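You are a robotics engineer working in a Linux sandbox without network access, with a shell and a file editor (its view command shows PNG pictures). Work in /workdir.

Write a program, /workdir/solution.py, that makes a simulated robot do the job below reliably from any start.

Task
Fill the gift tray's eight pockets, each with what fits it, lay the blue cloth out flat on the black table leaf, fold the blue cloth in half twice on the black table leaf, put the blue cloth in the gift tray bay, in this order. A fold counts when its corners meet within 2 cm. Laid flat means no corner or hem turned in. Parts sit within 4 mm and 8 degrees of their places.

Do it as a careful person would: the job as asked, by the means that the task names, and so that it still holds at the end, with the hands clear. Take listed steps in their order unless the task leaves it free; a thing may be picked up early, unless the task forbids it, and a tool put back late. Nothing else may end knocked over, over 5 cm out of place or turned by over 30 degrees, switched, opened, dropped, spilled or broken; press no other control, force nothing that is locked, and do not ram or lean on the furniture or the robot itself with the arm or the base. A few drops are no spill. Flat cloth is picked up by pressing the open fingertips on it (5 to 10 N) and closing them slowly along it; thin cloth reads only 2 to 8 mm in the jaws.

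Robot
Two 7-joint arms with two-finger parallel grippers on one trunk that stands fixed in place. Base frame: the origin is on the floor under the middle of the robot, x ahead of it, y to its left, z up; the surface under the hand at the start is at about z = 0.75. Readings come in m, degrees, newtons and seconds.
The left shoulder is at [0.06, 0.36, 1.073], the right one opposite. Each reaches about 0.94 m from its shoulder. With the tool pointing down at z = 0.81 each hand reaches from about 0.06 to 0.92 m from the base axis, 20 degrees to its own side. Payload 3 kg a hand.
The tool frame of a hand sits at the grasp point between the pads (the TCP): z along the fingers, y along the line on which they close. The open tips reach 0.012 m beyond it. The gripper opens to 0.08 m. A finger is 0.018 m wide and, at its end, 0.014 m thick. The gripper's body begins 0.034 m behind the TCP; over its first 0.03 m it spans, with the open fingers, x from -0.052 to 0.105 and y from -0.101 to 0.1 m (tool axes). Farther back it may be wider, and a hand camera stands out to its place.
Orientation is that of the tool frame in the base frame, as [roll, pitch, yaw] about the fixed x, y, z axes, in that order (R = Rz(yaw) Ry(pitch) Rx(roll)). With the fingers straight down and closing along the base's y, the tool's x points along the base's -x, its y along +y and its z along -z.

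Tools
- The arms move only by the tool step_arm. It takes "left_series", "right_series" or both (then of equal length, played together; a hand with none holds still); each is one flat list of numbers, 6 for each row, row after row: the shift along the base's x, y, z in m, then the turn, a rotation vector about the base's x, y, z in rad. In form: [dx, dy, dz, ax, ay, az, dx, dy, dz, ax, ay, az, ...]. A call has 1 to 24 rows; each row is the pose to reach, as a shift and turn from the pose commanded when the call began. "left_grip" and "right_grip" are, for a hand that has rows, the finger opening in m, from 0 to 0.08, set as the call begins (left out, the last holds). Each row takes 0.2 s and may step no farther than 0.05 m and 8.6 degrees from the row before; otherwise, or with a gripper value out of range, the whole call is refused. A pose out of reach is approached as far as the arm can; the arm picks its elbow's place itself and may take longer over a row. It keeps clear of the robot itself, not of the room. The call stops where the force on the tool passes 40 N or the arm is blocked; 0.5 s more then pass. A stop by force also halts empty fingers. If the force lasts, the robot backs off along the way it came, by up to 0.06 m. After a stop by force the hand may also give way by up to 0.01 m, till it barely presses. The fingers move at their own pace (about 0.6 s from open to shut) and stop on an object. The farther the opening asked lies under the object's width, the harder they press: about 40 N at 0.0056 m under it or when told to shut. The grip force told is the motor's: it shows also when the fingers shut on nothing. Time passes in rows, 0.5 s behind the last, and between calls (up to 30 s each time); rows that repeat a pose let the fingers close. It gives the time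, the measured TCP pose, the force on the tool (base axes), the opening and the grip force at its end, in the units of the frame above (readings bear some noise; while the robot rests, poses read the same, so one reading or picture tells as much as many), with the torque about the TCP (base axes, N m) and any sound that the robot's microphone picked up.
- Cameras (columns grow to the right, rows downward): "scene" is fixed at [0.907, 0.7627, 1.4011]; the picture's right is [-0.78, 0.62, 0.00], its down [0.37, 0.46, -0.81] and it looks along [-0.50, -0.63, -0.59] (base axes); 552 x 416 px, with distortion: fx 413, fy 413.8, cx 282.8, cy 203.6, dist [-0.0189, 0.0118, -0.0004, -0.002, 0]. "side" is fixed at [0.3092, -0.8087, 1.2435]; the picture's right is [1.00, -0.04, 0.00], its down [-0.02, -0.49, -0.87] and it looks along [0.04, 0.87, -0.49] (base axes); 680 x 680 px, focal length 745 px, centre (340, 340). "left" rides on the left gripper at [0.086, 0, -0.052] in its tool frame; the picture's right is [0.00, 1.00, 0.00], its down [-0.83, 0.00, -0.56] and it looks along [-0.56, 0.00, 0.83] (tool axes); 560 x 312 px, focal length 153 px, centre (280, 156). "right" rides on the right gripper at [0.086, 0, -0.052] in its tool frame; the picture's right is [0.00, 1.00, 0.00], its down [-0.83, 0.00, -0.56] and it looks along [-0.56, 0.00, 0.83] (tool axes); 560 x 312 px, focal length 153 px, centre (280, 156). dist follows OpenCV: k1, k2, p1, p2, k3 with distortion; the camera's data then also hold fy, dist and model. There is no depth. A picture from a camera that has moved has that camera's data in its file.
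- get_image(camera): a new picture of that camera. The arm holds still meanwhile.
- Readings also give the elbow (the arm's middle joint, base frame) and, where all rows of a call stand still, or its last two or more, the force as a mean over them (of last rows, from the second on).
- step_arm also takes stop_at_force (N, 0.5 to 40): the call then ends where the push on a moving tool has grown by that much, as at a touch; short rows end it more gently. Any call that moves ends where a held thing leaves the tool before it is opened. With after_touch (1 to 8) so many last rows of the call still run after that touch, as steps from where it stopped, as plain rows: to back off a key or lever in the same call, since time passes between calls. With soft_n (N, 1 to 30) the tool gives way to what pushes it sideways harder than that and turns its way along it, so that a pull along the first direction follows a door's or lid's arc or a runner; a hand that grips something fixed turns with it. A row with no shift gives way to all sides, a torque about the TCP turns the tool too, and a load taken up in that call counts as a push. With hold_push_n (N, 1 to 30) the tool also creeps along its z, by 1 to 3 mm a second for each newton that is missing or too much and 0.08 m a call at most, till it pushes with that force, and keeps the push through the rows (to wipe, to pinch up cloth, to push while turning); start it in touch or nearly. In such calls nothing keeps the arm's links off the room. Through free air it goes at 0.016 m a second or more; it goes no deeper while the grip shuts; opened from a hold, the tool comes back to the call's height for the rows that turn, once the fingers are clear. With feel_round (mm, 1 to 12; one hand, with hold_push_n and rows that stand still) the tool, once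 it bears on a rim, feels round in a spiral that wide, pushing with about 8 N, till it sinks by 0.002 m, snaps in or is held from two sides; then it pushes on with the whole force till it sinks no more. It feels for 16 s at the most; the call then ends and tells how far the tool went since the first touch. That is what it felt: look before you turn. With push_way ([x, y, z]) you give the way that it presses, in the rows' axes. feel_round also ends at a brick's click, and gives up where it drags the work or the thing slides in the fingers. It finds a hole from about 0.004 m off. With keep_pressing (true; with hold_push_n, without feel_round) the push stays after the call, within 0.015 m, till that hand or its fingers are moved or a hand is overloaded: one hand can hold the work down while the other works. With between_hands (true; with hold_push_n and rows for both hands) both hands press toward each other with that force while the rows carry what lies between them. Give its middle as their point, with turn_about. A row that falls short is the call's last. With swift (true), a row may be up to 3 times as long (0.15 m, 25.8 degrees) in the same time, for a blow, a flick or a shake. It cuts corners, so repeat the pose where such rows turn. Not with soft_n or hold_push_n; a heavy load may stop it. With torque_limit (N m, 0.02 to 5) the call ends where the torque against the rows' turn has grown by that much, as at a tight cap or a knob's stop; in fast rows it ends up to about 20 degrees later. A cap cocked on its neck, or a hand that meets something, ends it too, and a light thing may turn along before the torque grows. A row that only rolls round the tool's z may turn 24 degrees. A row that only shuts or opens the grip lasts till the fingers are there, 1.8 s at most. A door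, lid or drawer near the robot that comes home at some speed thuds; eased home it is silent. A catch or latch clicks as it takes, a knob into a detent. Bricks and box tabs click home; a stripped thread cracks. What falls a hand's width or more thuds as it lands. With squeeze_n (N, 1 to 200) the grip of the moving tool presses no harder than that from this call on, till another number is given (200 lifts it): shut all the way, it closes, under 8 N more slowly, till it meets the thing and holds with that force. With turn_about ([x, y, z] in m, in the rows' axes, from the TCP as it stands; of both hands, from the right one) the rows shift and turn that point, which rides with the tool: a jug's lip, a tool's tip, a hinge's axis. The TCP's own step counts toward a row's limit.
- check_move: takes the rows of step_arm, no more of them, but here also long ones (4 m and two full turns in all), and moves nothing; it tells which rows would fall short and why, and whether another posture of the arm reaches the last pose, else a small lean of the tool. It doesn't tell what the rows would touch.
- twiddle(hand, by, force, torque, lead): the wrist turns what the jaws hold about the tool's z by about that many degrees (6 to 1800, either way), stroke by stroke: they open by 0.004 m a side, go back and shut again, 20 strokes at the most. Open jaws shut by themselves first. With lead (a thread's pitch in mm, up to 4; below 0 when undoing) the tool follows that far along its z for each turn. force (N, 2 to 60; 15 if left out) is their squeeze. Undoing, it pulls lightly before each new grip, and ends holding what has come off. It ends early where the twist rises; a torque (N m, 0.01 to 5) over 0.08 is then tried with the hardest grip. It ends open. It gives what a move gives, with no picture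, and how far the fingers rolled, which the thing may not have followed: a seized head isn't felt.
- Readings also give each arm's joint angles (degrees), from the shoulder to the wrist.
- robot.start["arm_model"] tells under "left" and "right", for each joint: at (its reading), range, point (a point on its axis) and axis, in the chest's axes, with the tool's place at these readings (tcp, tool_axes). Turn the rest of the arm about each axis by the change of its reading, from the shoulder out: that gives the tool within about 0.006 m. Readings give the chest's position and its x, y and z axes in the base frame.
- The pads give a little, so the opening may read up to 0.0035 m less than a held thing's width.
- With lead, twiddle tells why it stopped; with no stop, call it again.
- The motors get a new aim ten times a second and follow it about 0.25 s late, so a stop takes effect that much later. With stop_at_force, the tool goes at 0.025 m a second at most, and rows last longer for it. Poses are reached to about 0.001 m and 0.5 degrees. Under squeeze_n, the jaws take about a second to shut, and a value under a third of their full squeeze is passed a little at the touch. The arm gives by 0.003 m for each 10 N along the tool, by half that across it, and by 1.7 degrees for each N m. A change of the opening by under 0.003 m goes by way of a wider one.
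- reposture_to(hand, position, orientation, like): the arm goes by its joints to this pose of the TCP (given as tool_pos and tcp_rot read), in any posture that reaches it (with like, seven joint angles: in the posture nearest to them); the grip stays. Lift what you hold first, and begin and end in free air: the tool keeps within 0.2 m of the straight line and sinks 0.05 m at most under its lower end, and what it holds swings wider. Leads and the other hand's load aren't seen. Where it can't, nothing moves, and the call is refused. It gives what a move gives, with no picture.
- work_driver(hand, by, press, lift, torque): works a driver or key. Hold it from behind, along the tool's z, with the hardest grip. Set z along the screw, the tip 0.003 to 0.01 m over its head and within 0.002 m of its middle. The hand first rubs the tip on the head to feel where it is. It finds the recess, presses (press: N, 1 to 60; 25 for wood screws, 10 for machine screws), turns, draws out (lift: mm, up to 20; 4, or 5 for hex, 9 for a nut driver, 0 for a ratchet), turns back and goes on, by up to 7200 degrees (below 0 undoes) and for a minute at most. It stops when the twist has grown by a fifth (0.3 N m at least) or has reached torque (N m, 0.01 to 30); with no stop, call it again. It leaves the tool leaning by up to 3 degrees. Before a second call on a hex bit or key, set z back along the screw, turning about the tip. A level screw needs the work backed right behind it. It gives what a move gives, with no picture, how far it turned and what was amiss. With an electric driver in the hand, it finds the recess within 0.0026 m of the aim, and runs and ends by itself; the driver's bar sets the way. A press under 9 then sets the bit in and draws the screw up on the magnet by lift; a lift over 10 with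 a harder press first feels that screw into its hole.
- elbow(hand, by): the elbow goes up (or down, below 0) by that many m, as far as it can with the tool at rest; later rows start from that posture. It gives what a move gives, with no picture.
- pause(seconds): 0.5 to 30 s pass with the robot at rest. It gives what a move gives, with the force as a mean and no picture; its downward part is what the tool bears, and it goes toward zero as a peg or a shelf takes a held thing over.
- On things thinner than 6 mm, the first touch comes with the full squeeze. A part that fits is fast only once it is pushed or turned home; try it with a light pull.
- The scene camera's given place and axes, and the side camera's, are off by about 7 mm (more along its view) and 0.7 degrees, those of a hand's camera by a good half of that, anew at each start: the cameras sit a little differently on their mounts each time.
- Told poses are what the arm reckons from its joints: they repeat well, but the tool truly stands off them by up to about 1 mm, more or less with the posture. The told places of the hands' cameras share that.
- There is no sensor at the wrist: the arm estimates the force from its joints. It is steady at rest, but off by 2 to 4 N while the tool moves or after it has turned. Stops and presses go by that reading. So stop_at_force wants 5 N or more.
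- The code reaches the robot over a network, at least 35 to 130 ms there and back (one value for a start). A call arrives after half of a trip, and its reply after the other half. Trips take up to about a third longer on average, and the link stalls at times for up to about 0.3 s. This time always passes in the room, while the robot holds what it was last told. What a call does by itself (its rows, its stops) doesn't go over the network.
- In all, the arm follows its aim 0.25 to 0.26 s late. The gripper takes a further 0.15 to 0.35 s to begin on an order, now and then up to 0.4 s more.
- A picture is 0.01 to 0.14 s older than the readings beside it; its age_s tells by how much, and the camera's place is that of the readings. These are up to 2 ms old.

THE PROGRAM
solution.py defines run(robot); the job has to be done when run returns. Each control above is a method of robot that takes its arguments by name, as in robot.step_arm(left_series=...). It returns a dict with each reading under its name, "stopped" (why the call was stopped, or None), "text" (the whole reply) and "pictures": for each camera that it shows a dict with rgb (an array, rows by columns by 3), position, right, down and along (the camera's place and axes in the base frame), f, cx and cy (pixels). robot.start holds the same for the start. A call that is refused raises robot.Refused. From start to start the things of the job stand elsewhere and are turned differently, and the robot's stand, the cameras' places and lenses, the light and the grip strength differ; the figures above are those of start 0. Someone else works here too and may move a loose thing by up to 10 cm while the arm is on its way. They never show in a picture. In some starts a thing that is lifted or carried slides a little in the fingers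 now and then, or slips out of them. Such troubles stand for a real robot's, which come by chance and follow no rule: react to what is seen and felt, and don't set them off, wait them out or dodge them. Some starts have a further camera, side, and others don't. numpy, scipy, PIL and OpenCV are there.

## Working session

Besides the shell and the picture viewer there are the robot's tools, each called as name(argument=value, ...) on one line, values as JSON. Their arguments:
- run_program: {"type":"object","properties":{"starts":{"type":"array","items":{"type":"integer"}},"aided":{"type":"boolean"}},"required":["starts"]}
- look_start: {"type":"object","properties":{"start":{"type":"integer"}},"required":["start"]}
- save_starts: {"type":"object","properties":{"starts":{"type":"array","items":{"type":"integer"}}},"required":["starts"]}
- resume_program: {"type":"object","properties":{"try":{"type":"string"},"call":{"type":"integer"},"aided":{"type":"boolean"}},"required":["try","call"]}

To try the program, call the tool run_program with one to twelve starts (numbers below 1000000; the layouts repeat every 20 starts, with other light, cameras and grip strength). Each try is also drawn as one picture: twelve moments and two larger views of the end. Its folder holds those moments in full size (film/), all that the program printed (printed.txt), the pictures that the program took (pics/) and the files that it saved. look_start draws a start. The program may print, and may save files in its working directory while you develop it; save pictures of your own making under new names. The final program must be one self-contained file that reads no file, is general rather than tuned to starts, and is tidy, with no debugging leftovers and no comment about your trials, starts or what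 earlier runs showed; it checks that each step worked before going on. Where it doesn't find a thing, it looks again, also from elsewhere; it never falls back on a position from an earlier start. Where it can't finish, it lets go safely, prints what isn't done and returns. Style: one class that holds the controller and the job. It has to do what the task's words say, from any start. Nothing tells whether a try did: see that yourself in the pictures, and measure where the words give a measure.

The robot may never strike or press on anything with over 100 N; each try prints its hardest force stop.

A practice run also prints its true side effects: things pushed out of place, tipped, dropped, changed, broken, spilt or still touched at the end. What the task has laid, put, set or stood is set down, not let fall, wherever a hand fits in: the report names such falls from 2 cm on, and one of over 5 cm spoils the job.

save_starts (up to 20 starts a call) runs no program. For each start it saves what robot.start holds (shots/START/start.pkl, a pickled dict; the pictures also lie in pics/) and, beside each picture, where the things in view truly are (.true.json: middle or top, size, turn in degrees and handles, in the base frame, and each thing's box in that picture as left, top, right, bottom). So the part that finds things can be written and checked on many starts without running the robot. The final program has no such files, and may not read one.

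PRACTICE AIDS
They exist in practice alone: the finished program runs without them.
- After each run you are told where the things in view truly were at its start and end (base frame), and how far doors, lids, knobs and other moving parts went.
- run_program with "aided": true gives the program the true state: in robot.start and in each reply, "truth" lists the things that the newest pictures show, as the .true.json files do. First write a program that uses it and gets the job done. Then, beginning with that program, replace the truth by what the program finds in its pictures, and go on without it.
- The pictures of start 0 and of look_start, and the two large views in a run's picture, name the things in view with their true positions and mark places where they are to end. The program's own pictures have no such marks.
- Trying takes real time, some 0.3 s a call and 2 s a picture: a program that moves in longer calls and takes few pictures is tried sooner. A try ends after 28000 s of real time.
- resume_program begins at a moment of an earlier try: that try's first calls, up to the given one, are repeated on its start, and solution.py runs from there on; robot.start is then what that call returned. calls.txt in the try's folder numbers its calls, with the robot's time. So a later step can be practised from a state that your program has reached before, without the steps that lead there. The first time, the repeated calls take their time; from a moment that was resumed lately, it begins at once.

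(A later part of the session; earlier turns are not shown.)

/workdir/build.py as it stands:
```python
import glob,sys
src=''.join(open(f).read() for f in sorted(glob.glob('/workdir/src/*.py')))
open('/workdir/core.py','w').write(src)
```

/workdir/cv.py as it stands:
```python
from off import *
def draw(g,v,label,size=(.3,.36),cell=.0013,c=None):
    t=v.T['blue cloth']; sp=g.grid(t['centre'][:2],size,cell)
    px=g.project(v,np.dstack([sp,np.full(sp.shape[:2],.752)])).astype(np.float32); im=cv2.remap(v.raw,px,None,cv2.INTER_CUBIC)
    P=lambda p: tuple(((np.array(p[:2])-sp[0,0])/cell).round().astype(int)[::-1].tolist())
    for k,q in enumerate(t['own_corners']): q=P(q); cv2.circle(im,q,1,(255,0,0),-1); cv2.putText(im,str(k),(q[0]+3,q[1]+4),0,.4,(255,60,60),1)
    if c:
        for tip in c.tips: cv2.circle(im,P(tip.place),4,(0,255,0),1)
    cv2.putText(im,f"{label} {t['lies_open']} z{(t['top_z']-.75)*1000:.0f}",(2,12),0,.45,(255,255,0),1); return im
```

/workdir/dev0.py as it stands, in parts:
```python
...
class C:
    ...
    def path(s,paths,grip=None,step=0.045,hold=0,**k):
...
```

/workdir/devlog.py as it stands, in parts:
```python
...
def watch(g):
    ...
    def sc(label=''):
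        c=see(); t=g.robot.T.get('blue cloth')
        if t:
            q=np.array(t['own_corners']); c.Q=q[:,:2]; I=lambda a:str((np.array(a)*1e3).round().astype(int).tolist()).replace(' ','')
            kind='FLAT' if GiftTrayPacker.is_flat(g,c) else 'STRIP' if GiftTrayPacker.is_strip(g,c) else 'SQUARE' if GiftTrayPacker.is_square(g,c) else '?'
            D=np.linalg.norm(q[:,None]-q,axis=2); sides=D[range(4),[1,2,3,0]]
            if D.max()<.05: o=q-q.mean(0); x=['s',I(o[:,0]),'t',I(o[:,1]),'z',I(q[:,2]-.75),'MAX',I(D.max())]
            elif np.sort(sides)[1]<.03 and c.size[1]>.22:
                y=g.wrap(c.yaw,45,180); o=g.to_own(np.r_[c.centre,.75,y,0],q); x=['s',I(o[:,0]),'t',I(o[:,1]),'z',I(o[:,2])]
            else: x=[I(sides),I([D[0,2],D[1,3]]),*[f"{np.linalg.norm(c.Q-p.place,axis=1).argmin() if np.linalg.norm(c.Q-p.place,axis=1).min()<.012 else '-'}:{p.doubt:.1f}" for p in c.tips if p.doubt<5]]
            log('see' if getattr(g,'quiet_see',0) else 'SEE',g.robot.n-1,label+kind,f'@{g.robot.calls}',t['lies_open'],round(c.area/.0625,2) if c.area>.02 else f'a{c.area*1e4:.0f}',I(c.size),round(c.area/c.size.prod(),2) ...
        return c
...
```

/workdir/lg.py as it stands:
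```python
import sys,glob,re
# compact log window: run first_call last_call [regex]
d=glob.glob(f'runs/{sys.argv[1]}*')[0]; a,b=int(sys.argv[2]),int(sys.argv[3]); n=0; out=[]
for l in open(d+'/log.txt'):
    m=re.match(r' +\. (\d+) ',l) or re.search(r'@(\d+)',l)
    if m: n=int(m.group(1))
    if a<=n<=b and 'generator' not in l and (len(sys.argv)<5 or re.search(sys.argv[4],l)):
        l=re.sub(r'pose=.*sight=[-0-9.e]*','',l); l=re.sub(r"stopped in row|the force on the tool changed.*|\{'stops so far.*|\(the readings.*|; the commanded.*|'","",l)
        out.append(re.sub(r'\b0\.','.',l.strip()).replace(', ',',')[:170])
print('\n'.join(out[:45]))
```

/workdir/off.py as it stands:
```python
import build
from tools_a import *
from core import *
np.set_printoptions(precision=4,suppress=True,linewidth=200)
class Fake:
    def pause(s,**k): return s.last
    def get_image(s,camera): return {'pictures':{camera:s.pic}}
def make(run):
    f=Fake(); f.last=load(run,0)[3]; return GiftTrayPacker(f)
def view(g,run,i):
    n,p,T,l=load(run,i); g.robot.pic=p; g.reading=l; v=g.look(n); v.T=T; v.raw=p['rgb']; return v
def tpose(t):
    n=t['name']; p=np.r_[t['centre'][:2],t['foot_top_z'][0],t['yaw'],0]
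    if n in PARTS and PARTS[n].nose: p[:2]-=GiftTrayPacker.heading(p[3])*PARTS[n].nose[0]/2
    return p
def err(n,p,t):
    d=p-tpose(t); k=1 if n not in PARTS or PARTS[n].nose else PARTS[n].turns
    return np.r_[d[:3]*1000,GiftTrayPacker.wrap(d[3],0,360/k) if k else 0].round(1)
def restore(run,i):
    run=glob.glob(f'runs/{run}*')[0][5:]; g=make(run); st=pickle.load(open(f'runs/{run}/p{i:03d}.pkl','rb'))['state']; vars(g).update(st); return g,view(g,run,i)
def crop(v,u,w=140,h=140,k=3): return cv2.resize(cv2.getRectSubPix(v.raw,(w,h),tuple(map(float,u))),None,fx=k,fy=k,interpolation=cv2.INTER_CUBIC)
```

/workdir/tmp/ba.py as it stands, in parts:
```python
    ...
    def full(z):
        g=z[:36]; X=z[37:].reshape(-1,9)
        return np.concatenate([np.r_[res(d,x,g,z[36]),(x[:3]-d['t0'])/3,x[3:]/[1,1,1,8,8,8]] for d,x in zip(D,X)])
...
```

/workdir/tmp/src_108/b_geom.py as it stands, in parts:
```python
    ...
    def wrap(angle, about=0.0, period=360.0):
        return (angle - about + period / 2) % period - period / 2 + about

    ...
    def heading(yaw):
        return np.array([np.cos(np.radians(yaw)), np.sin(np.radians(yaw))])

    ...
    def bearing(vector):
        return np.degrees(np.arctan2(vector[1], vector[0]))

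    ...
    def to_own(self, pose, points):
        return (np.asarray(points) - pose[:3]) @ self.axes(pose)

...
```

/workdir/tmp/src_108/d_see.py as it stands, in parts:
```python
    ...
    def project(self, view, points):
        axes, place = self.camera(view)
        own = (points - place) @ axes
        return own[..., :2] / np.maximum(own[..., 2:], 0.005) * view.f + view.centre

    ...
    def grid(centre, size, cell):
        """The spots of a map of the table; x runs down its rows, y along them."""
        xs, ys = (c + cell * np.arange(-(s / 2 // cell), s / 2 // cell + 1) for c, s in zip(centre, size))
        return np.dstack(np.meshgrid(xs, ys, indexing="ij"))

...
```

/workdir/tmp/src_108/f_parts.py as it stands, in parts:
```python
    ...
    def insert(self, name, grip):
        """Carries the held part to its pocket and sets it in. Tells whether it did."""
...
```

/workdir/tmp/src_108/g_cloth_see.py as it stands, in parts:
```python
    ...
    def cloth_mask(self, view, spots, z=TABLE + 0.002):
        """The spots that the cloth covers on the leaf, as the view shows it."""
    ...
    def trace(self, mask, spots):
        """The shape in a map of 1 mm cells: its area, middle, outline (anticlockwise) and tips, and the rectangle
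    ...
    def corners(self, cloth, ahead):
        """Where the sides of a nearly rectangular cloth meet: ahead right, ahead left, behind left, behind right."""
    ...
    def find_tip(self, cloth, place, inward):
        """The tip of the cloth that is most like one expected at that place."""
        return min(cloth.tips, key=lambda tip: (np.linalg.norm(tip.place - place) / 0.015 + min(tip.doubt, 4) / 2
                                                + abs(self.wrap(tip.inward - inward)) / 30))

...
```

```bash
cd /workdir; python3 fs.py 108 | cut -c1-900
```

```text
== 108_start160 90@314 ?[154,228] z53 [114,118,188,103] [228,119] | 
  D.35D.48D.48D.73D.88q.9i.92q.92i.93b.93FFFFF[346,332] | 111@596 s [-61,-56,-57,-63] t [-120,125,123,-119] | 112@622 S[128,129] z21 s [-5,-7,-2,15] t [1,-3,-3,4] MAX 23 | 113@631 S[127,129] z19 s [5,4,2,-12] t [1,5,3,-11] MAX 23 | apex 27 | bay 114 @646 [ 5 -2] y-12 [127 134] a150 in100 MAX 26 
== 108_start161 139@559 ?[126,199] z49 [99,61,102,114] [158,61] D.5D.72D.97q.96i.98bq.98i.98bq.98i.99bDFF[347,338]1.01.01q.99i.98b.97.98q1.0q.99i.99bq1.0i.99bq1.0q1.0i.99bD.98q.99q.98i.99bq.99i.99bq.99q1.0i.96b
== 108_start162 81@364 ?[148,241] z51 [102,156,206,120] [249,135] | 
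  D.72D.91q.94q.93iFFFFF[348,348] | 93@503 s [-62,-59,-62,-63] t [-124,-124,123,122] | 95@530 S[127,129] z13 s [9,1,-6,-4] t [-3,4,-1,-1] MAX 14 | 96@539 S[127,129] z13 s [-6,3,2,1] t [-7,-1,5,4] MAX 15 | apex 28 | bay 97 @554 [3 6] y3 [129 130] a153 in100 MAX 13 
== 108_start164 103@366 ?[154,188] z53 [118,64,109,128] [178,61] | 
  D.41D.36D.63D.94q.93i.95bFFFFFFFF[343,343] | 123@596 s [-58,-56,-51,-60] t [-123,-122,123,117] | 125@623 ?[142,151] z21 [60,9,45,9] [53,52] | 126@625 ?[141,152] z21 [60,9,45,9] [53,52] | 
  Da169D.7D.93qF[340,335]qFFFFF[345,345] | 140@791 s [-60,-59,-57,-59] t [121,-122,-123,123] | 142@819 ?[145,215] z26 [32,33,156,172] [17,180] | 143@821 ?[145,214] z26 [32,33,156,172] [17,180] 
== 108_start166 99@488 ?[147,190] z56 [119,53,157,101] [168,125] | 
  D.39D.85q.86q.86iFFFFF[347,344] | 111@638 s [-63,-59,-50,-64] t [-125,-122,122,119] | 113@665 S[128,130] z19 s [9,-2,-6,-2] t [-5,5,3,-2] MAX 18 | 114@673 S[127,130] z19 s [-9,5,4,-1] t [-6,-1,4,3] MAX 17 | apex 25 | bay 115 @688 [ 2 -0] y-1 [129 129] a154 in100 MAX 16 
== 108_start167  
== 108_start168 75@264 ?[172,230] z54 [112,110,208,170] [220,143] | 
  D.51D.87q.87q.89i.96b.95FFF[348,340] | 87@405 s [-58,-56,-61,-57] t [-124,120,118,-124] | 89@432 S[128,130] z14 s [-3,-2,-2,8] t [2,1,-1,-3] MAX 12 | 90@441 S[128,130] z14 s [3,3,1,-6] t [2,2,2,-7] MAX 12 | apex 39 | bay 91 @456 [6 7] y4 [129 130] a156 in100 MAX 13 
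== 108_start169 88@289 ?[123,180] z52 [102,52,102,98] [152,63] | 
  D.52D.51D.74D.91q.91q.92iFFFFF[344,339] | 104@496 s [-55,-59,-57,-57] t [119,-125,-126,116] | 106@531 S[127,128] z18 s [-2,6,-2,-3] t [-3,-2,2,4] MAX 17 | 107@539 S[129,129] z18 s [-1,-5,3,3] t [2,-5,1,1] MAX 17 | apex 25 | bay 108 @554 [-0 -7] y-3 [126 128] a150 in100 MAX 16 
== 108_start170 78@287 ?[151,186] z51 [112,69,134,117] [180,86] | 
  D(t@318).37D(p@340).84q.82q.82i.94b.94.95q.94i.96bq.96q.96i.96bDFFFFF[344,347] | 103@552 s [-63,-58,-58,-46] t [-123,-125,120,106] | 105@580 S[128,129] z19 s [7,-9,-8,10] t [-10,-1,-6,16] MAX 28 | 106@589 S[127,129] z17 s [-12,3,-2,11] t [-2,9,9,-15] MAX 27 | apex 24 | bay 107 @604 [-3 -4] y1 [128 129] a154 in100 MAX 29 
== 108_start172 80@284 ?[161,207] z52 [114,83,196,123] [197,136] | 
  D(p@305)a187D.38D.41D.41D.44D.81q.82q.86i.88q.89i.94bq.95q.95i.93bD.96q.95q.96i.95bq.95i.96b.95FFFFF[343,339] | 117@708 s [-56,-63,-59,-58] t [127,120,-119,-119] | 119@736 S[131,135] z18 s [-8,-3,16,-6] t [1,-1,-9,8] MAX 27 | 120@743 S[132,134] z17 s [4,0,-14,10] t [6,2,-11,2] MAX 27 | apex 31 | bay 121 @758 [-6 -9] y-2 [134 137] a157 in100 MAX 24 | 122@775 ?[143,199] z33 [10,122,24,135] [113,144] | 123@777 ?[144,198] z33 [10,122,24,135] [113,144] 
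== 108_start174 86@358 ?[174,207] z60 [96,122,201,95] [214,125] | 
  D.75DFFFF[345,347] | 93@451 s [-59,-62,-63,-60] t [123,121,-122,-123] | 95@479 S[129,130] z14 s [-4,-3,7,-2] t [1,0,-4,2] MAX 12 | 96@488 S[128,129] z13 s [3,1,-7,2] t [3,2,-5,0] MAX 13 | apex 28 | bay 97 @503 [-2 -3] y0 [128 132] a152 in100 MAX 12 
== 108_start177 84@371 ?[160,212] z55 [106,106,191,106] [212,116] | 
  Da189D.59D.92q.92i.93bFFFFFFFF[347,330] | 101@579 s [-56,-45,-62,-59] t [121,116,-123,-123] | 103@607 ?[149,154] z29 [46,32,77,9] [71,54] | 104@609 ?[149,154] z29 [46,32,77,9] [71,54] Da190D(p@663).32D.37D.38D(p@766).54
```

```bash
cd /workdir && cat zm.py; grep -h "SEE 11[0-3]" runs/108_start160/log.txt | cut -c1-200; python3 zm.py 4 108_start160:110,111,112,113 108_start170:102,103,105,106 108_start172:116,117,119,120
```

```text
import sys
from cv import *
ims=[]
for a in sys.argv[2:]:
    run,ids=a.split(':')
    if run=='l': run=sorted(glob.glob('runs/*'))[-1][5:]
    for i in eval(f'np.r_[{ids.replace("-",":")}]'):
        g,v=restore(run,i); ims.append(cv2.resize(draw(g,v,f'{run[-2:]}:{i}',(.31,.31),.0009),(280,280),interpolation=cv2.INTER_AREA))
grid(ims,int(sys.argv[1]))
SEE 110 FLAT @579 1.0 0.97 [249,253] 0.97 z19 [241,232,241,246] [346,332] 3:0.6 0:0.3 1:1.3 2:3.0
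SEE 111 STRIP @596 0.51 0.5 [126,251] 0.98 z11 s [-61,-56,-57,-63] t [-120,125,123,-119] z [3,1,1,8]
SEE 112 SQUARE @622 0.26 a159 [128,129] 0.96 z21 s [-5,-7,-2,15] t [1,-3,-3,4] z [1,1,2,1] MAX 23
SEE 113 SQUARE @631 0.27 a160 [127,129] 0.98 z19 s [5,4,2,-12] t [1,5,3,-11] z [1,1,2,1] MAX 23
```

View /workdir/tmp/a.png

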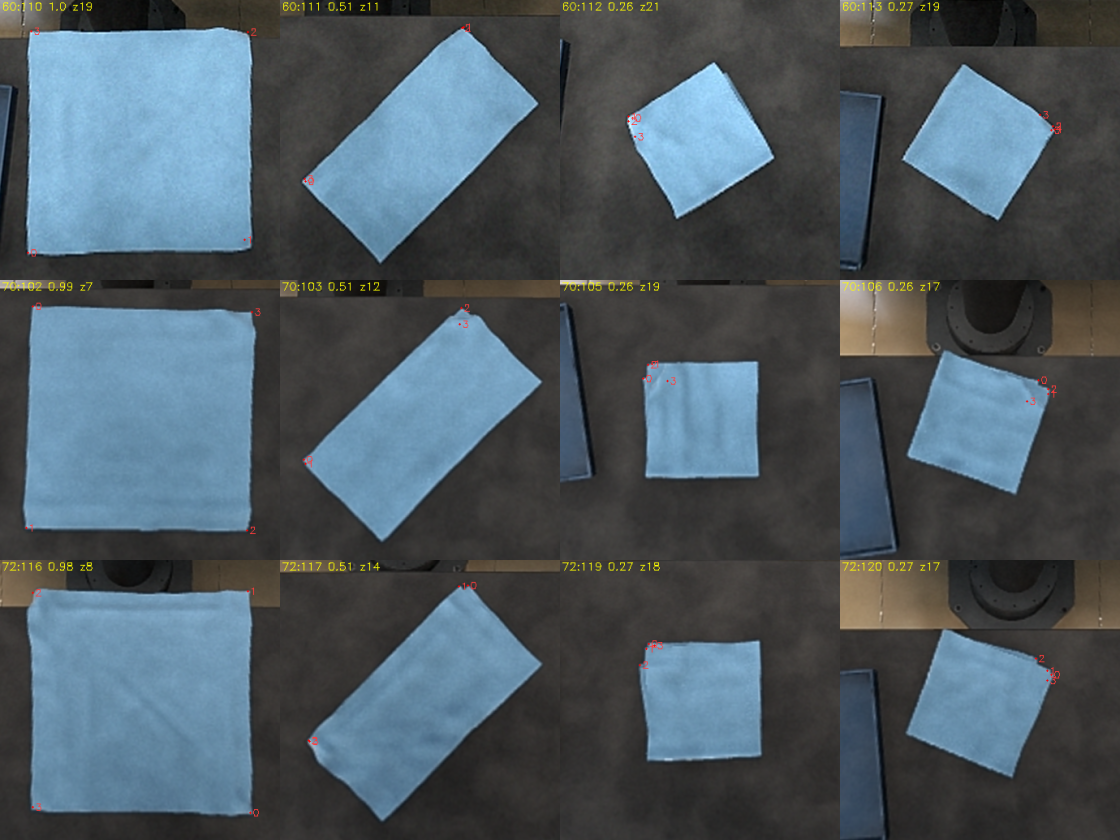

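```bash
cd /workdir && cat > tmp/plies.py <<'E'
import sys; sys.path.insert(0,'/workdir')
from off import *
import re
for d in sorted(glob.glob('runs/10[78]*')+glob.glob('runs/098*')):
    L=[l.split() for l in open(d+'/log.txt') if l.startswith('SEE')]
    for k in range(2,len(L)):
        if L[k][2]=='SQUARE' and L[k-1][2]=='STRIP':
            Q=[]
            for j in (k-2,k-1,k):
                g,v=restore(d[5:],int(L[j][1])); q=np.array(v.T['blue cloth']['own_corners'])
                S=g.grid((g.leaf[0],q[:,1].mean()),(.5,.8),.001); c=g.trace(g.cloth_mask(v,S),S); Q.append((q,c))
            (q0,c0),(q1,c1),(q2,c2)=Q
            o1=g.to_own(np.r_[c1.centre,.75,g.wrap(c1.yaw,45,180),0],q1)*1e3
            # flat: far(+x) = ends on the bottom or top; left/right
            lab=[('F' if p[0]>c0.centre[0] else 'N')+('L' if p[1]>c0.centre[1] else 'R') for p in q0]
            y=g.wrap(c2.yaw,10,90); o2=g.to_own(np.r_[q2.mean(0)[:2],.75,y,0],q2)*1e3
            order=[lab.index(x) for x in ('FL','NL','NR','FR')]
            print(d[5:8],d[-3:],f'y{y:3.0f}',(c2.size*1e3).round(),' | '.join(f"{lab[i]}{i} z{o1[i,2]:2.0f} {o1[i,0]:3.0f} {abs(o1[i,1]):3.0f}>{o2[i,0]:3.0f},{o2[i,1]:3.0f},{o2[i,2]:2.0f}" for i in order),round(np.linalg.norm(q2[:,None]-q2,axis=2).max()*1e3))
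E
python3 tmp/plies.py 2>&1 | tail -40
```

```text
107 142 y  3 [129. 131.] FL0 z 1 -58 121> -1,  1, 1 | NL1 z10 -61 121> -3,  1,10 | NR2 z 2 -62 124>  7, -5, 2 | FR3 z 2 -61 122> -3,  4, 1 14
107 143 y  1 [129. 133.] FL0 z 1 -58 123> -6, -0, 2 | NL1 z 3 -56 119> -0, -0, 5 | NR2 z 1 -61 125> 10, -4, 4 | FR3 z 1 -59 122> -4,  5, 1 17
107 145 y  1 [130. 131.] FL0 z 1 -59 125> -5,  0, 1 | NL1 z 3 -60 124> -2,  0, 3 | NR2 z 1 -60 122>  8, -4, 2 | FR3 z 1 -57 122> -0,  4, 1 14
107 151 y  1 [128. 130.] FL1 z 1 -57 124> -6,  2, 2 | NL2 z 2 -62 125> -4, -3, 4 | NR3 z 1 -62 120>  9, -2, 1 | FR0 z 1 -57 123>  0,  3, 1 15
107 153 y  1 [131. 131.] FL0 z 1 -62 125> -5, -0, 1 | NL1 z 3 -64 123> -4,  1, 4 | NR2 z 4 -62 123>  9, -4, 1 | FR3 z 1 -59 123> -1,  4, 1 15
107 156 y  1 [129. 134.] FL0 z 1 -58 123> -6,  2, 6 | NL1 z 3 -63 120>  2, -1, 8 | NR2 z 6 -59 126>  8, -4, 5 | FR3 z 2 -62 125> -5,  4, 1 16
Traceback (most recent call last):
  File "/workdir/tmp/plies.py", line 17, in <module>
    order=[lab.index(x) for x in ('FL','NL','NR','FR')]
           ~~~~~~~~~^^^
ValueError: 'FL' is not in list
```

```bash
cd /workdir && sed -i "s/            order=\[lab/            if len(set(lab))<4: continue\n            order=[lab/" tmp/plies.py && python3 tmp/plies.py 2>&1 | tail -40
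```

```text
107 142 y  3 [129. 131.] FL0 z 1 -58 121> -1,  1, 1 | NL1 z10 -61 121> -3,  1,10 | NR2 z 2 -62 124>  7, -5, 2 | FR3 z 2 -61 122> -3,  4, 1 14
107 143 y  1 [129. 133.] FL0 z 1 -58 123> -6, -0, 2 | NL1 z 3 -56 119> -0, -0, 5 | NR2 z 1 -61 125> 10, -4, 4 | FR3 z 1 -59 122> -4,  5, 1 17
107 145 y  1 [130. 131.] FL0 z 1 -59 125> -5,  0, 1 | NL1 z 3 -60 124> -2,  0, 3 | NR2 z 1 -60 122>  8, -4, 2 | FR3 z 1 -57 122> -0,  4, 1 14
107 151 y  1 [128. 130.] FL1 z 1 -57 124> -6,  2, 2 | NL2 z 2 -62 125> -4, -3, 4 | NR3 z 1 -62 120>  9, -2, 1 | FR0 z 1 -57 123>  0,  3, 1 15
107 153 y  1 [131. 131.] FL0 z 1 -62 125> -5, -0, 1 | NL1 z 3 -64 123> -4,  1, 4 | NR2 z 4 -62 123>  9, -4, 1 | FR3 z 1 -59 123> -1,  4, 1 15
107 156 y  1 [129. 134.] FL0 z 1 -58 123> -6,  2, 6 | NL1 z 3 -63 120>  2, -1, 8 | NR2 z 6 -59 126>  8, -4, 5 | FR3 z 2 -62 125> -5,  4, 1 16
108 160 y 31 [127. 129.] FL1 z 1 -57 125> -8,  1, 1 | NL2 z 1 -57 123> -3, -1, 2 | NR3 z 8 -63 119> 15, -4, 1 | FR0 z 3 -60 121> -4,  4, 1 23
108 162 y  0 [128. 129.] FL2 z 3 -61 124> -6, -0, 4 | NL3 z 3 -62 122> -4, -0, 5 | NR0 z 4 -62 123>  8, -3, 1 | FR1 z 1 -60 123>  1,  3, 2 14
108 166 y  2 [128. 130.] FL2 z13 -50 121> -6,  3, 6 | NL3 z12 -64 119> -2, -2, 6 | NR0 z 1 -62 125>  9, -5, 1 | FR1 z 1 -59 123> -2,  5, 2 18
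108 168 y  2 [128. 130.] FL1 z 1 -57 119> -2,  1, 2 | NL2 z 1 -61 118> -2, -1, 2 | NR3 z 9 -56 124>  8, -3, 1 | FR0 z 1 -57 125> -3,  2, 1 12
108 169 y -1 [127. 128.] FL3 z 1 -57 116> -3,  4, 3 | NL0 z15 -55 120> -2, -3,18 | NR1 z 1 -59 125>  6, -2, 3 | FR2 z 1 -57 126> -2,  2, 3 17
108 170 y  1 [127. 129.] FL2 z 1 -57 120> -8, -5, 3 | NL3 z 2 -46 105> 10, 16, 5 | NR0 z 1 -63 123>  7,-11, 1 | FR1 z 1 -58 125> -9, -0, 2 28
108 172 y  1 [131. 134.] FL0 z 2 -57 127> -7,  1, 8 | NL1 z 5 -63 120> -3, -1,12 | NR2 z 5 -58 119> 15, -9, 6 | FR3 z 1 -56 119> -5,  8, 7 27
108 174 y  1 [128. 130.] FL0 z 1 -58 123> -3,  1, 1 | NL1 z 6 -61 122> -2,  0, 7 | NR2 z 6 -63 121>  7, -4, 3 | FR3 z 3 -60 123> -1,  2, 1 12
```

```bash
cd /workdir && python3 lg.py 108_start164 597 622 | cut -c1-150 | grep -v "^ *\(line_up\|corners\|is_\|shows\)" | head -34; echo; python3 lg.py 108_start177 580 606 'nip|squeeze' | cut -c1-150; python3 lg.py 108_start164 792 818 'nip|squeeze' | cut -c1-150; for r in 160 162 166 168 169 170 172 174; do grep -B1 -m1 "^ *nip" runs/108_start$r/log.txt | head -1 | cut -c1-100; done; python3 zm.py 4 108_start164:122,123,125,139,140,142 108_start177:100,101,103 108_start161:146,150,160
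```

```text
. 597 1068.1 l [.5223,.1306,.8496] F[-1.9,-1.4,.0] g0.0402 r [.3527,-.0382,.8498] F[-.6,1.7,-2.6] g0.0398 {left_grip: .04,right_grip: .04}
. 598 1070.7 l [.4734,.0813,.8505] F[-.9,.3,.2] g0.0402 r [.4017,.0094,.8499] F[1.1,1.3,-.1] g0.0398
. 599 1072.3 l [.4732,.0813,.8146] F[-.2,-1.0,-.1] g0.0352 {left_grip: .035}
. 600 1074.7 l [.4738,.0813,.7704] F[-1.5,.0,.1] g0.0352 {stop_at_force: 10}
. 601 1076.0 l [.4731,.0808,.7657] F[-2.1,2.2,8.0] g0.0352 {hold_push_n: 7}
press ({left:[.4734,.0816,.764,-135.1487,-16.0]},.035,7) -> True @601
. 602 1079.2 l [.4731,.0803,.7658] F[-1.7,1.7,8.0] g0.0034 {hold_push_n: 7,squeeze_n: 7.5,left_grip: .0}
. 603 1080.1 l [.4732,.0804,.7658] F[-1.9,.6,5.5] g0.0034 {hold_push_n: 4,squeeze_n: 30,left_grip: .0}
pinch ({left:[.4734,.0816,.764,-135.1487,-16.0]},.035) -> True @603
. 604 1081.1 r [.4022,.0102,.7795] F[1.4,1.1,1.0] g0.0698 {right_grip: .07}
. 605 1083.3 l [.4724,.0806,.7921] F[-.5,.0,-.5] g0.0034
. 606 1084.6 l [.4721,.0808,.7784] F[-.3,.1,-.1] g0.0034
. 607 1085.6 r [.4016,.0097,.7703] F[1.6,1.8,.9] g0.0698
. 608 1091.6 r [.4015,.0097,.7704] F[2.5,1.0,.5] g0.0022 {squeeze_n: 7.5,right_grip: .0}
. 609 1092.9 r [.4015,.0097,.7704] F[2.2,1.1,.6] g0.002 {squeeze_n: 30,right_grip: .0}
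nip ((right)) -> True @609
take_middle ({left:[.4734,.0816,.764,-135.1487,-16.0],right:[.4011,.0097,.764,44.8513,.0]}) -> True @609
. 610 1094.6 l [.4727,.0817,.8527] F[-1.1,-.3,-.8] g0.0034 r [.4014,.0098,.8537] F[2.1,-.1,1.3] g0.002
carry ({hands=(left,right),span=.102,lean=-16,hang=.11,low=.008,station=[.4373,.0457,.854,44.8513]},(.4373,.04565,.854,44.85)) -> True @610
. 611 1099.9 l [.2833,.0012,.9375] F[-1.2,.6,.0] g0.0034 r [.2845,-.1003,.9388] F[-.4,-.7,-.6] g0.002
carry ({hands=(left,right),span=.102,lean=-16,hang=.11,low=.008,station=[.284,-.05,.939,90.0]},[.4373,.0457,.939,44.8513],[.284,-.05,.939,90.0]) -> Tr
. 612 1105.3 l [.5032,.0014,.7711] F[-2.3,-.2,1.5] g0.003 r [.5045,-.1007,.7718] F[-.2,-.4,-.8] g0.002
carry ({hands=(left,right),span=.102,lean=-16,hang=.11,low=.008,station=[.504,-.05,.772,90.0]},[.284,-.05,.909,90.0],[.294,-.05,.886,90.0],[.374,-.05,
swing_down ({hands=(left,right),span=.102,lean=-16,hang=.11,low=.008,station=[.504,-.05,.772,90.0]},([.284,-.05,.909,90.0],[.294,-.05,.886,90.0],[.374
land ({hands=(left,right),span=.102,lean=-16,hang=.11,low=.008,station=[.504,-.05,.772,90.0]}) -> True @612
. 613 1106.4 l [.5032,.0014,.7698] F[-.3,.3,.6] g0.016 r [.5045,-.1007,.7718] F[-.3,-.2,-1.3] g0.016 {left_grip: .016,right_grip: .016}
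. 614 1108.1 l [.5031,.0012,.78] F[-1.2,.8,.3] g0.045 r [.5044,-.1009,.7816] F[.2,.8,-1.5] g0.045 {left_grip: .045,right_grip: .045}
. 615 1109.5 l [.503,.0016,.8485] F[.0,.3,-1.4] g0.045 r [.5048,-.1007,.8498] F[1.6,1.8,-2.0] g0.045
let_go ((left,right)) -> True @615
. 616 1110.2 l [.5029,.0013,.8485] F[-.1,-.1,-.7] g0.045 r [.5048,-.1004,.8499] F[1.5,.5,-2.5] g0.045
. 617 1111.6 l [.5033,.0699,.8487] F[-.3,-.7,-.6] g0.045 r [.5048,-.1694,.8504] F[.2,-.4,-.6] g0.045
carry ({hands=(left,right),span=.24,lean=-16,hang=.11,low=.008,station=[.504,-.05,.85,90.0]},[.504,-.05,.85,90.0]) -> False @617
fold_again (cloth) -> True @617
. 618 1115.4 l [.3787,.5799,1.0286] F[.2,.8,2.0] g0.045

. 586 1089.0 l [.3902,.0808,.7657] F[-.2,1.2,8.7] g0.0036 {hold_push_n: 7,squeeze_n: 7.5,left_grip: .0}
. 587 1090.0 l [.3905,.0807,.7658] F[.3,.5,3.5] g0.0036 {hold_push_n: 4,squeeze_n: 30,left_grip: .0}
. 592 1102.4 r [.3187,.0113,.7713] F[-.9,-1.4,1.8] g0.0021 {squeeze_n: 7.5,right_grip: .0}
. 593 1103.7 r [.3187,.0113,.7713] F[-.3,-1.6,1.6] g0.0018 {squeeze_n: 30,right_grip: .0}
nip ((right)) -> True @593
. 797 1539.7 l [.4763,.079,.7659] F[.6,.3,7.0] g0.0021 {hold_push_n: 7,squeeze_n: 7.5,left_grip: .0}
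. 798 1540.7 l [.4763,.079,.7659] F[-.7,.0,4.5] g0.0019 {hold_push_n: 4,squeeze_n: 30,left_grip: .0}
. 803 1552.7 r [.404,.0095,.7697] F[1.1,.9,1.1] g0.0023 {squeeze_n: 7.5,right_grip: .0}
. 804 1554.0 r [.404,.0095,.7697] F[1.1,1.4,.7] g0.0021 {squeeze_n: 30,right_grip: .0}
nip ((right)) -> True @804
      . 609 1227.9 r [0.3553, 0.0618, 0.7713] F[0.2, -0.1, 1.1] g0.0025 {'squeeze_n': 30, 'right_gri
      . 516 901.3 r [0.4592, 0.013, 0.7718] F[-3.3, 0.1, -1.7] g0.0026 {'squeeze_n': 30, 'right_grip
      . 651 1074.6 r [0.3622, 0.0122, 0.7696] F[-0.9, -0.4, 0.4] g0.0022 {'squeeze_n': 30, 'right_gr
      . 418 753.3 r [0.4554, 0.0113, 0.7714] F[-0.5, 1.4, -0.4] g0.0027 {'squeeze_n': 30, 'right_gri
      . 509 972.1 r [0.4049, 0.011, 0.7707] F[1.9, -0.5, -0.3] g0.0 {'squeeze_n': 30, 'right_grip': 
      . 566 1077.4 r [0.4024, 0.0536, 0.7713] F[-2.2, -0.7, 0.6] g0.0024 {'squeeze_n': 30, 'right_gr
      . 721 1457.3 r [0.459, 0.0099, 0.7712] F[1.3, -1.4, -1.1] g0.0023 {'squeeze_n': 30, 'right_gri
      . 465 797.0 r [0.3569, 0.0137, 0.7721] F[0.2, 2.3, 0.7] g0.0028 {'squeeze_n': 30, 'right_grip'
```

View /workdir/tmp/a.png

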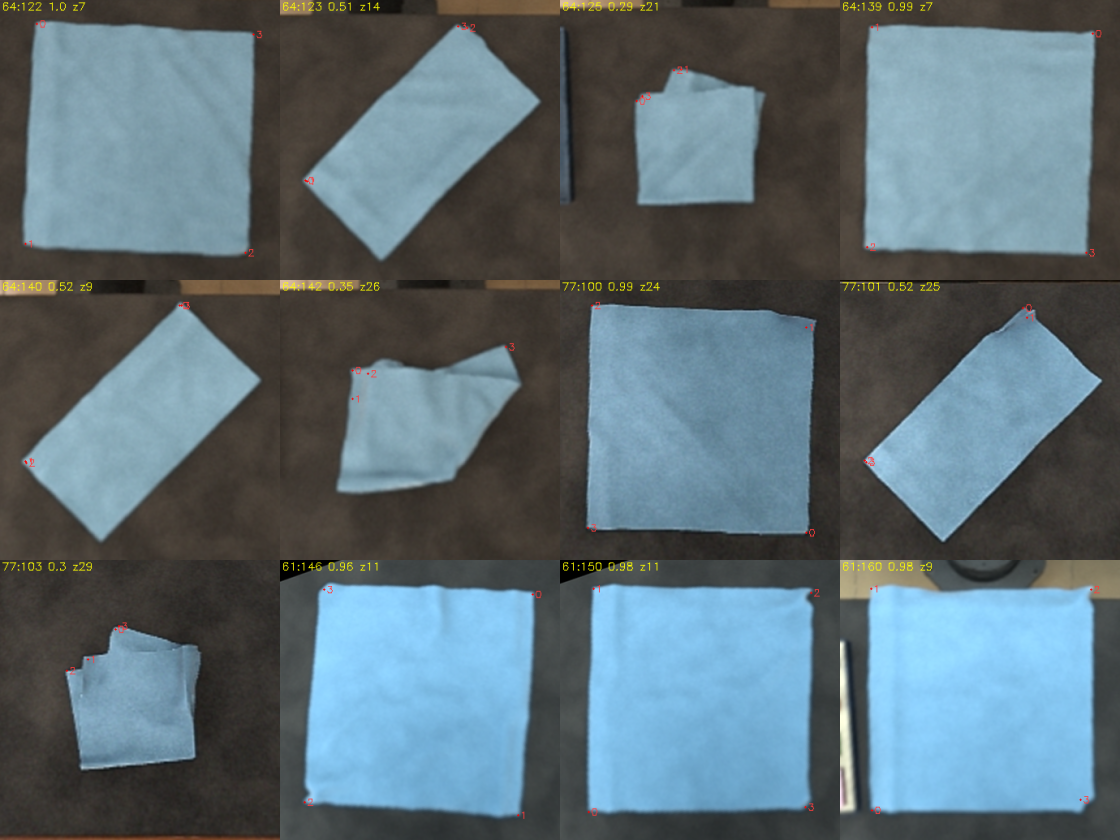

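```bash
cd /workdir && for r in 160 170 172 177; do echo == $r; grep -E "^SEE|NOTE (hem|iron|brush|quarter)" runs/108_start$r/log.txt | awk '{if($1=="NOTE")printf "%s", substr($2,1,1) $3 $4; else printf ":%s ", $2}'; echo; done; sed -i 's/(280,280)/(224,224)/' zm.py; python3 zm.py 6 108_start160:99,101,103,104,105,106 108_start170:83,86,88,93,97,98 108_start172:92,96,98,104,108,112 108_start177:89,90,91,92,93,94
```

```text
== 160
:90 h20:92 h02:94 h30:96 h30:98 h32:100 q:101 i:102 q:103 i:104 b:105 :106 :107 :108 :109 :110 :111 :112 :113 
== 170
:78 h20:83 h0-:86 q:87 q:88 i:89 b:90 :91 q:92 i:93 bq:94 q:95 i:96 bh21:98 :99 :100 :101 :102 :103 :105 :106 
== 172
:80 h20:83 h0-:86 h-1:88 h-1:90 h-1:93 h21:95 q:96 q:97 i:98 q:99 i:100 bq:101 q:102 i:103 bh10:105 q:106 q:107 i:108 bq:109 i:110 b:111 :112 :113 :114 :115 :116 :117 :119 :120 :122 :123 
== 177
:84 h20:86 h-0:88 h32:90 q:91 i:92 b:93 :94 :95 :96 :97 :98 :99 :100 :101 :103 :104 h-0:107 h20:111 h20:114 h20:117 h20:119 
```

View /workdir/tmp/a.png

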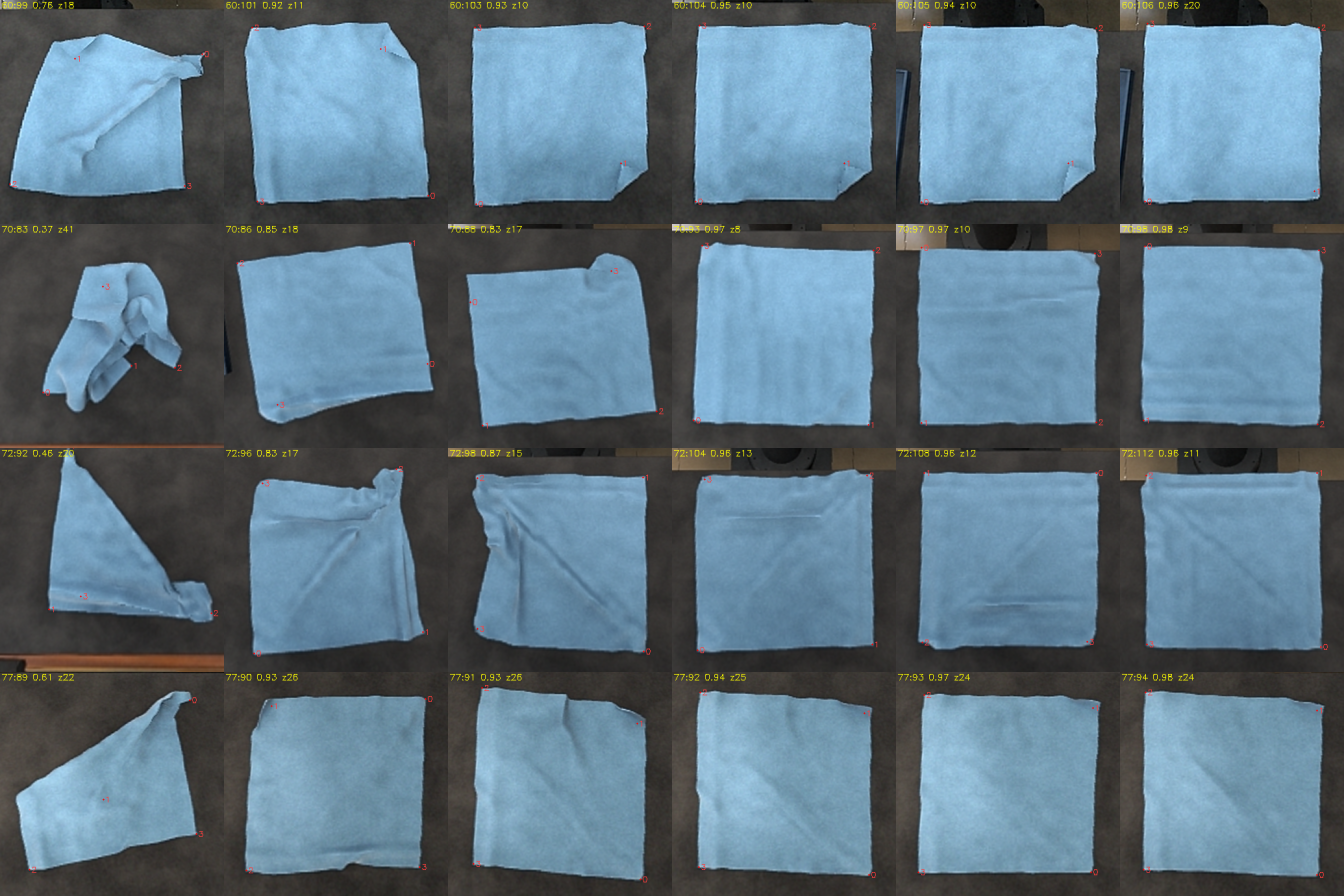

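```bash
cd /workdir && grep -nE "^ *(pack|insert|holds|set_down|measure|inspect) \(screw" runs/108_start167/log.txt | sed -E 's/\{.*\}//; s/\b0\././g' | cut -c1-150 | head -12; for r in 162 168; do echo; grep -E "^ *(seated \(screw|set_upright|fit_part \(screw)" runs/108_start$r/log.txt | sed -E 's/\{.*\}//; s/\b0\././g' | awk -F@ -v m=$([ $r = 162 ] && echo 554 || echo 456) '$2>m' | cut -c1-170 | head -7; done; grep -E "^ *(pack|insert|set_down) \(screw" runs/108_start162/log.txt | sed -E 's/\{.*\}//'| tail -8; grep -E "^ *(measure|inspect|close_on) \(screw" runs/108_start168/log.txt | sed -E 's/\{.*\}//; s/\b0\././g'| cut -c1-150 | sed -n 4,10p
```

```text
362:   inspect (screw vial, left, 15) -> ([.484, .3496, .75, .0, .0], v52) @166
368:   measure (screw vial, [.484, .3496, .75, .0, .0], (v52, v54)) -> [.4842, .3495, .75, .0, .0] @170
384:  set_down (screw vial, ) -> None @179
385: pack (screw vial) -> None @179
393:   inspect (screw vial, right, 14.64) -> ([.4551, .0934, .75, .0, .0], v56) @182
399:   measure (screw vial, [.4551, .0934, .75, .0, .0], (v56, v58)) -> [.4554, .0934, .75, .0, .0] @186
413:   holds (screw vial, , v60) -> False @193
414:  insert (screw vial, ) -> False @193
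423:  set_down (screw vial, ) -> None @199
424: pack (screw vial) -> None @199
432:   inspect (screw vial, right, 14.64) -> None @205
434: pack (screw vial) -> None @205

   fit_part (screw vial, (v98), [.4261, -.2736, .7536, -175.8784, .0], (.005, .005, 0, 5, 0), .0094) -> ([.4271, -.2738, .7536, -175.8784, .0], .4043) @556
  seated (screw vial, v98) -> False @556
  set_upright (screw vial) -> None @565
   fit_part (screw vial, (v99), [.4259, -.2667, .7536, -177.5805, .0], (.005, .005, 0, 5, 0), .0094) -> ([.4272, -.2666, .7536, -177.5805, .0], .3673) @567
  seated (screw vial, v99) -> False @567
   fit_part (screw vial, (v100), [.4261, -.2667, .7536, -177.6252, .0], (.005, .005, 0, 5, 0), .0094) -> ([.4268, -.267, .7536, -177.6252, .0], .4894) @569
  seated (screw vial, v100) -> False @569

   fit_part (screw vial, (v92), [.4118, -.3959, .7536, -172.667, .0], (.005, .005, 0, 5, 0), .0094) -> ([.4128, -.3958, .7536, -172.667, .0], .3958) @458
  seated (screw vial, v92) -> False @458
  set_upright (screw vial) -> None @466
   fit_part (screw vial, (v93), [.4117, -.3956, .7536, -172.7165, .0], (.005, .005, 0, 5, 0), .0094) -> ([.4123, -.3965, .7536, -172.7165, .0], .3673) @468
  seated (screw vial, v93) -> False @468
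   fit_part (screw vial, (v94), [.4121, -.3955, .7536, -172.7663, .0], (.005, .005, 0, 5, 0), .0094) -> ([.4116, -.3956, .7536, -172.7663, .0], .383) @470
  seated (screw vial, v94) -> False @470
 pack (screw vial) -> None @582
 pack (screw vial) -> None @595
 pack (screw vial) -> None @599
 pack (screw vial) -> None @612
 pack (screw vial) -> None @625
 pack (screw vial) -> None @631
 pack (screw vial) -> None @644
 pack (screw vial) -> None @655
   inspect (screw vial, right, 22.2) -> ([.5017, .0839, .75, .0, .0], v46) @154
   measure (screw vial, [.5017, .0839, .75, .0, .0], (v46, v48)) -> [.502, .0839, .75, .0, .0] @158
   close_on (screw vial, [.502, .0839, .75, .0, .0], ) -> True @163
   inspect (screw vial, right, 15) -> ([.3289, -.5146, .75, .0, .0], v101) @483
   measure (screw vial, [.3289, -.5146, .75, .0, .0], (v101, v103)) -> None @487
   inspect (screw vial, right, -45) -> ([.3229, -.4878, .75, .0, .0], v104) @489
   measure (screw vial, [.3229, -.4878, .75, .0, .0], (v104, v106)) -> None @493
```

```bash
cd /workdir && python3 lg.py 108_start167 186 200 '^ +\. |sight' | cut -c1-130; cat > tmp/vl.py <<'E'
import sys; sys.path.insert(0,'/workdir')
from off import *
ims=[]
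for a in sys.argv[3:]:
    r,ids=a.split(':')
    for i in map(int,ids.split(',')):
        g,v=restore(r,i); t=v.T.get(sys.argv[2])
        if not t: continue
        u=g.project(v,np.array(t['centre'])); im=crop(v,u,70,70,3); cv2.putText(im,f"{r[-2:]}:{i} z{t['centre'][2]:.4f}",(3,15),0,.5,(255,255,0)); ims.append(im)
print({k:x for k,x in t.items()})
grid(ims,int(sys.argv[1]))
E
python3 tmp/vl.py 6 "screw vial" 108_start167:56,58,59,60,61,62 108_start162:98,99,100,$(ls runs/108_start162/p*.pkl | wc -l | awk '{print $1-3","$1-2","$1-1}') 108_start168:92,93,94
```

```text
. 187 285.8 r [.4554,.094,.7936] F[.2,.4,.3] g0.0359
. 188 286.9 r [.4546,.0936,.78] F[-.2,.9,-.5] g0.0359 {stop_at_force: 9}
. 189 288.1 r [.4551,.0935,.7802] F[.0,1.5,-1.0] g0.0202 {squeeze_n: 200,right_grip: .0}
sight (screw vial,{hand=right,turn=15,lean=0,width=.022,cost=.0125,seat=345,spot=[.348,.196],pose=[.4554,.0934,.75,.0,.0],tool=[.4
. 191 289.4 r [.4551,.0933,.8001] F[-.9,2.3,-1.6] g0.0202
close_on (screw vial,[.4554,.0934,.75,.0,.0],{hand=right,turn=15,lean=0,width=.022,cost=.0125,seat=345,spot=[.348,.196],}) -> True
pick (screw vial) -> {hand=right,turn=15,lean=0,width=.022,cost=.0125,seat=345,spot=[.348,.196],} @191
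. 192 293.9 r [.4632,-.5802,.8239] F[-.1,1.0,-.7] g0.0196    {heard: thud}
sight (screw vial,{hand=right,turn=15,lean=0,width=.022,cost=.0125,seat=345,spot=[.348,.196],},v60) -> -.002202 @193
holds (screw vial,{hand=right,turn=15,lean=0,width=.022,cost=.0125,seat=345,spot=[.348,.196],},v60) -> False @193
insert (screw vial,{hand=right,turn=15,lean=0,width=.022,cost=.0125,seat=345,spot=[.348,.196],}) -> False @193
. 194 297.4 r [.3884,-.0797,.8502] F[.4,1.5,-.7] g0.0  STOP  14 (right hand): the held thing left the tool
. 195 302.8 r [.3749,.0105,.827] F[-1.3,1.4,-1.0] g0.0 {stop_at_force: 6}
. 196 308.2 r [.3618,.1022,.8028] F[.9,-2.2,1.5] g0.0 {stop_at_force: 6}
. 197 313.6 r [.3477,.194,.7794] F[.3,.2,-1.5] g0.0 {stop_at_force: 6}
. 198 314.7 r [.3478,.1939,.7794] F[.6,.0,-1.4] g0.0361 {right_grip: .036}
. 199 315.7 r [.3482,.1931,.8501] F[.3,3.3,-1.4] g0.0361
set_down (screw vial,{hand=right,turn=15,lean=0,width=.022,cost=.0125,seat=345,spot=[.348,.196],}) -> None @199
. 200 318.4 r [.4087,.2105,.8523] F[.1,3.3,-1.6] g0.0798 {right_grip: .08}
{'name': 'screw vial', 'centre': [0.413, -0.396, 0.771], 'size': [0.022, 0.022, 0.026], 'yaw': 168.0, 'tilt': 81, 'foot_top_z': [0.754, 0.788]}
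```

View /workdir/tmp/a.png

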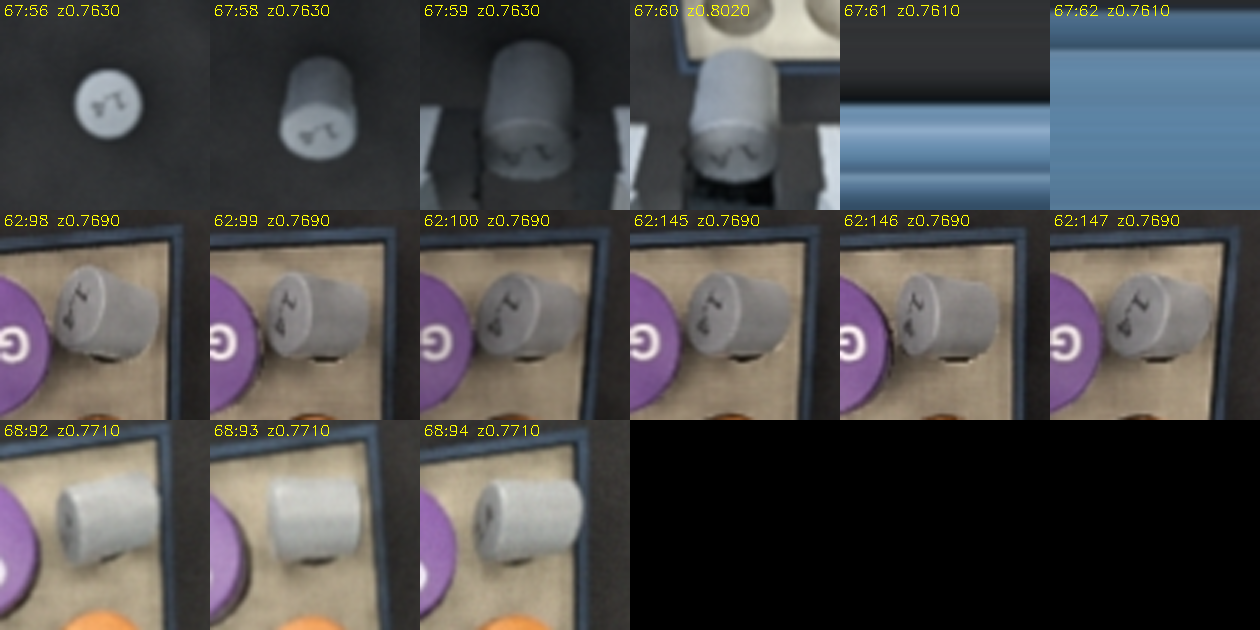

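```bash
cd /workdir && cat > tmp/corn.py <<'E'
import sys; sys.path.insert(0,'/workdir')
from off import *
rows=[]
for d in sorted(glob.glob('runs/10[78]*')+glob.glob('runs/098*')):
    L=[l.split() for l in open(d+'/log.txt') if l.startswith('SEE')]
    for w in L:
        if w[5][0]=='a' or float(w[5])<.94: continue
        g,v=restore(d[5:],int(w[1])); q=np.array(v.T['blue cloth']['own_corners'])
        S=g.grid((g.leaf[0],q[:,1].mean()),(.5,.5),.001); c=g.trace(g.cloth_mask(v,S),S)
        for p in g.corners(c,0):
            i=np.linalg.norm(q[:,:2]-p,axis=1).argmin(); way=g.heading(g.bearing(p-c.middle))
            t=g.find_tip(c,p,g.bearing(-way))
            near=c.mask&((S-p)@way>-.02)
            rows.append((int(d[-3:]),int(w[1]),i,np.linalg.norm(q[i,:2]-p)*1e3,(q[i,2]-.75)*1e3,np.linalg.norm(c.outline-p,axis=1).min()*1e3,-((c.outline-p)@way).max()*1e3,400-near.sum(),t.doubt))
R=np.array(rows); np.save('tmp/corn.npy',R)
im=np.full((420,1260,3),255,np.uint8)
for k,(col,sc) in enumerate(((6,20),(7,1.5),(8,40))):
    for r in R: cv2.circle(im,(int(420*k+60+min(r[col]*sc,350)),int(410-min(r[3],39)*10)),2,(255,0,0) if r[4]>7 else (0,0,255) if r[2]%2 else (0,150,0),-1)
    for j in range(4): cv2.line(im,(420*k+60+100*j,0),(420*k+60+100*j,420),(200,200,200)); cv2.putText(im,f'{100*j/sc:.1f}',(420*k+60+100*j,418),0,.4,(0,0,0)); cv2.line(im,(0,410-100*j),(1260,410-100*j),(200,200,200))
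grid([im],1); print(len(R))
E
time python3 tmp/corn.py; for d in runs/10[78]*; do awk '/NOTE fold_again/{f=1} f&&/squeeze_n/{match($0,/g0\.[0-9]*/); printf "%s%d ", $4, substr($0,RSTART+1,RLENGTH-1)*10000+.5} f&&/^SEE/{print $3,$NF; f=0}' $d/log.txt; done
```

```text
856
l35 l35 r35 r31 SQUARE 14
l32 l32 r27 r24 SQUARE 17
l29 l27 r26 r30 SQUARE 14
l36 l22 r25 r25 SQUARE 15
l36 l36 r0 r0 STRIP [2,3,1,1]
l40 l40 r0 r0 STRIP [2,3,1,1]
l36 l36 r0 r0 STRIP [2,3,1,1]
l35 l22 r35 r26 SQUARE 15
l35 l23 r31 r27 SQUARE 16
l19 l19 r0 r0 STRIP [1,3,5,1]
l31 l25 r25 r19 SQUARE 21
l27 l22 r30 r25 SQUARE 23
l35 l25 r34 r26 SQUARE 14
l34 l34 r22 r20 ? -:1.7
l21 l19 r23 r21 ? 3:0.2
l34 l22 r28 r22 SQUARE 18
l31 l23 r43 r27 SQUARE 12
l36 l22 r0 r0 r83 r22 SQUARE 17
l34 l34 r31 r24 SQUARE 28
l29 l25 r27 r23 SQUARE 27
l28 l24 r36 r28 SQUARE 12
l36 l36 r21 r18 ? -:3.4
real	0m33.364s
user	0m28.408s
sys	0m5.336s
```

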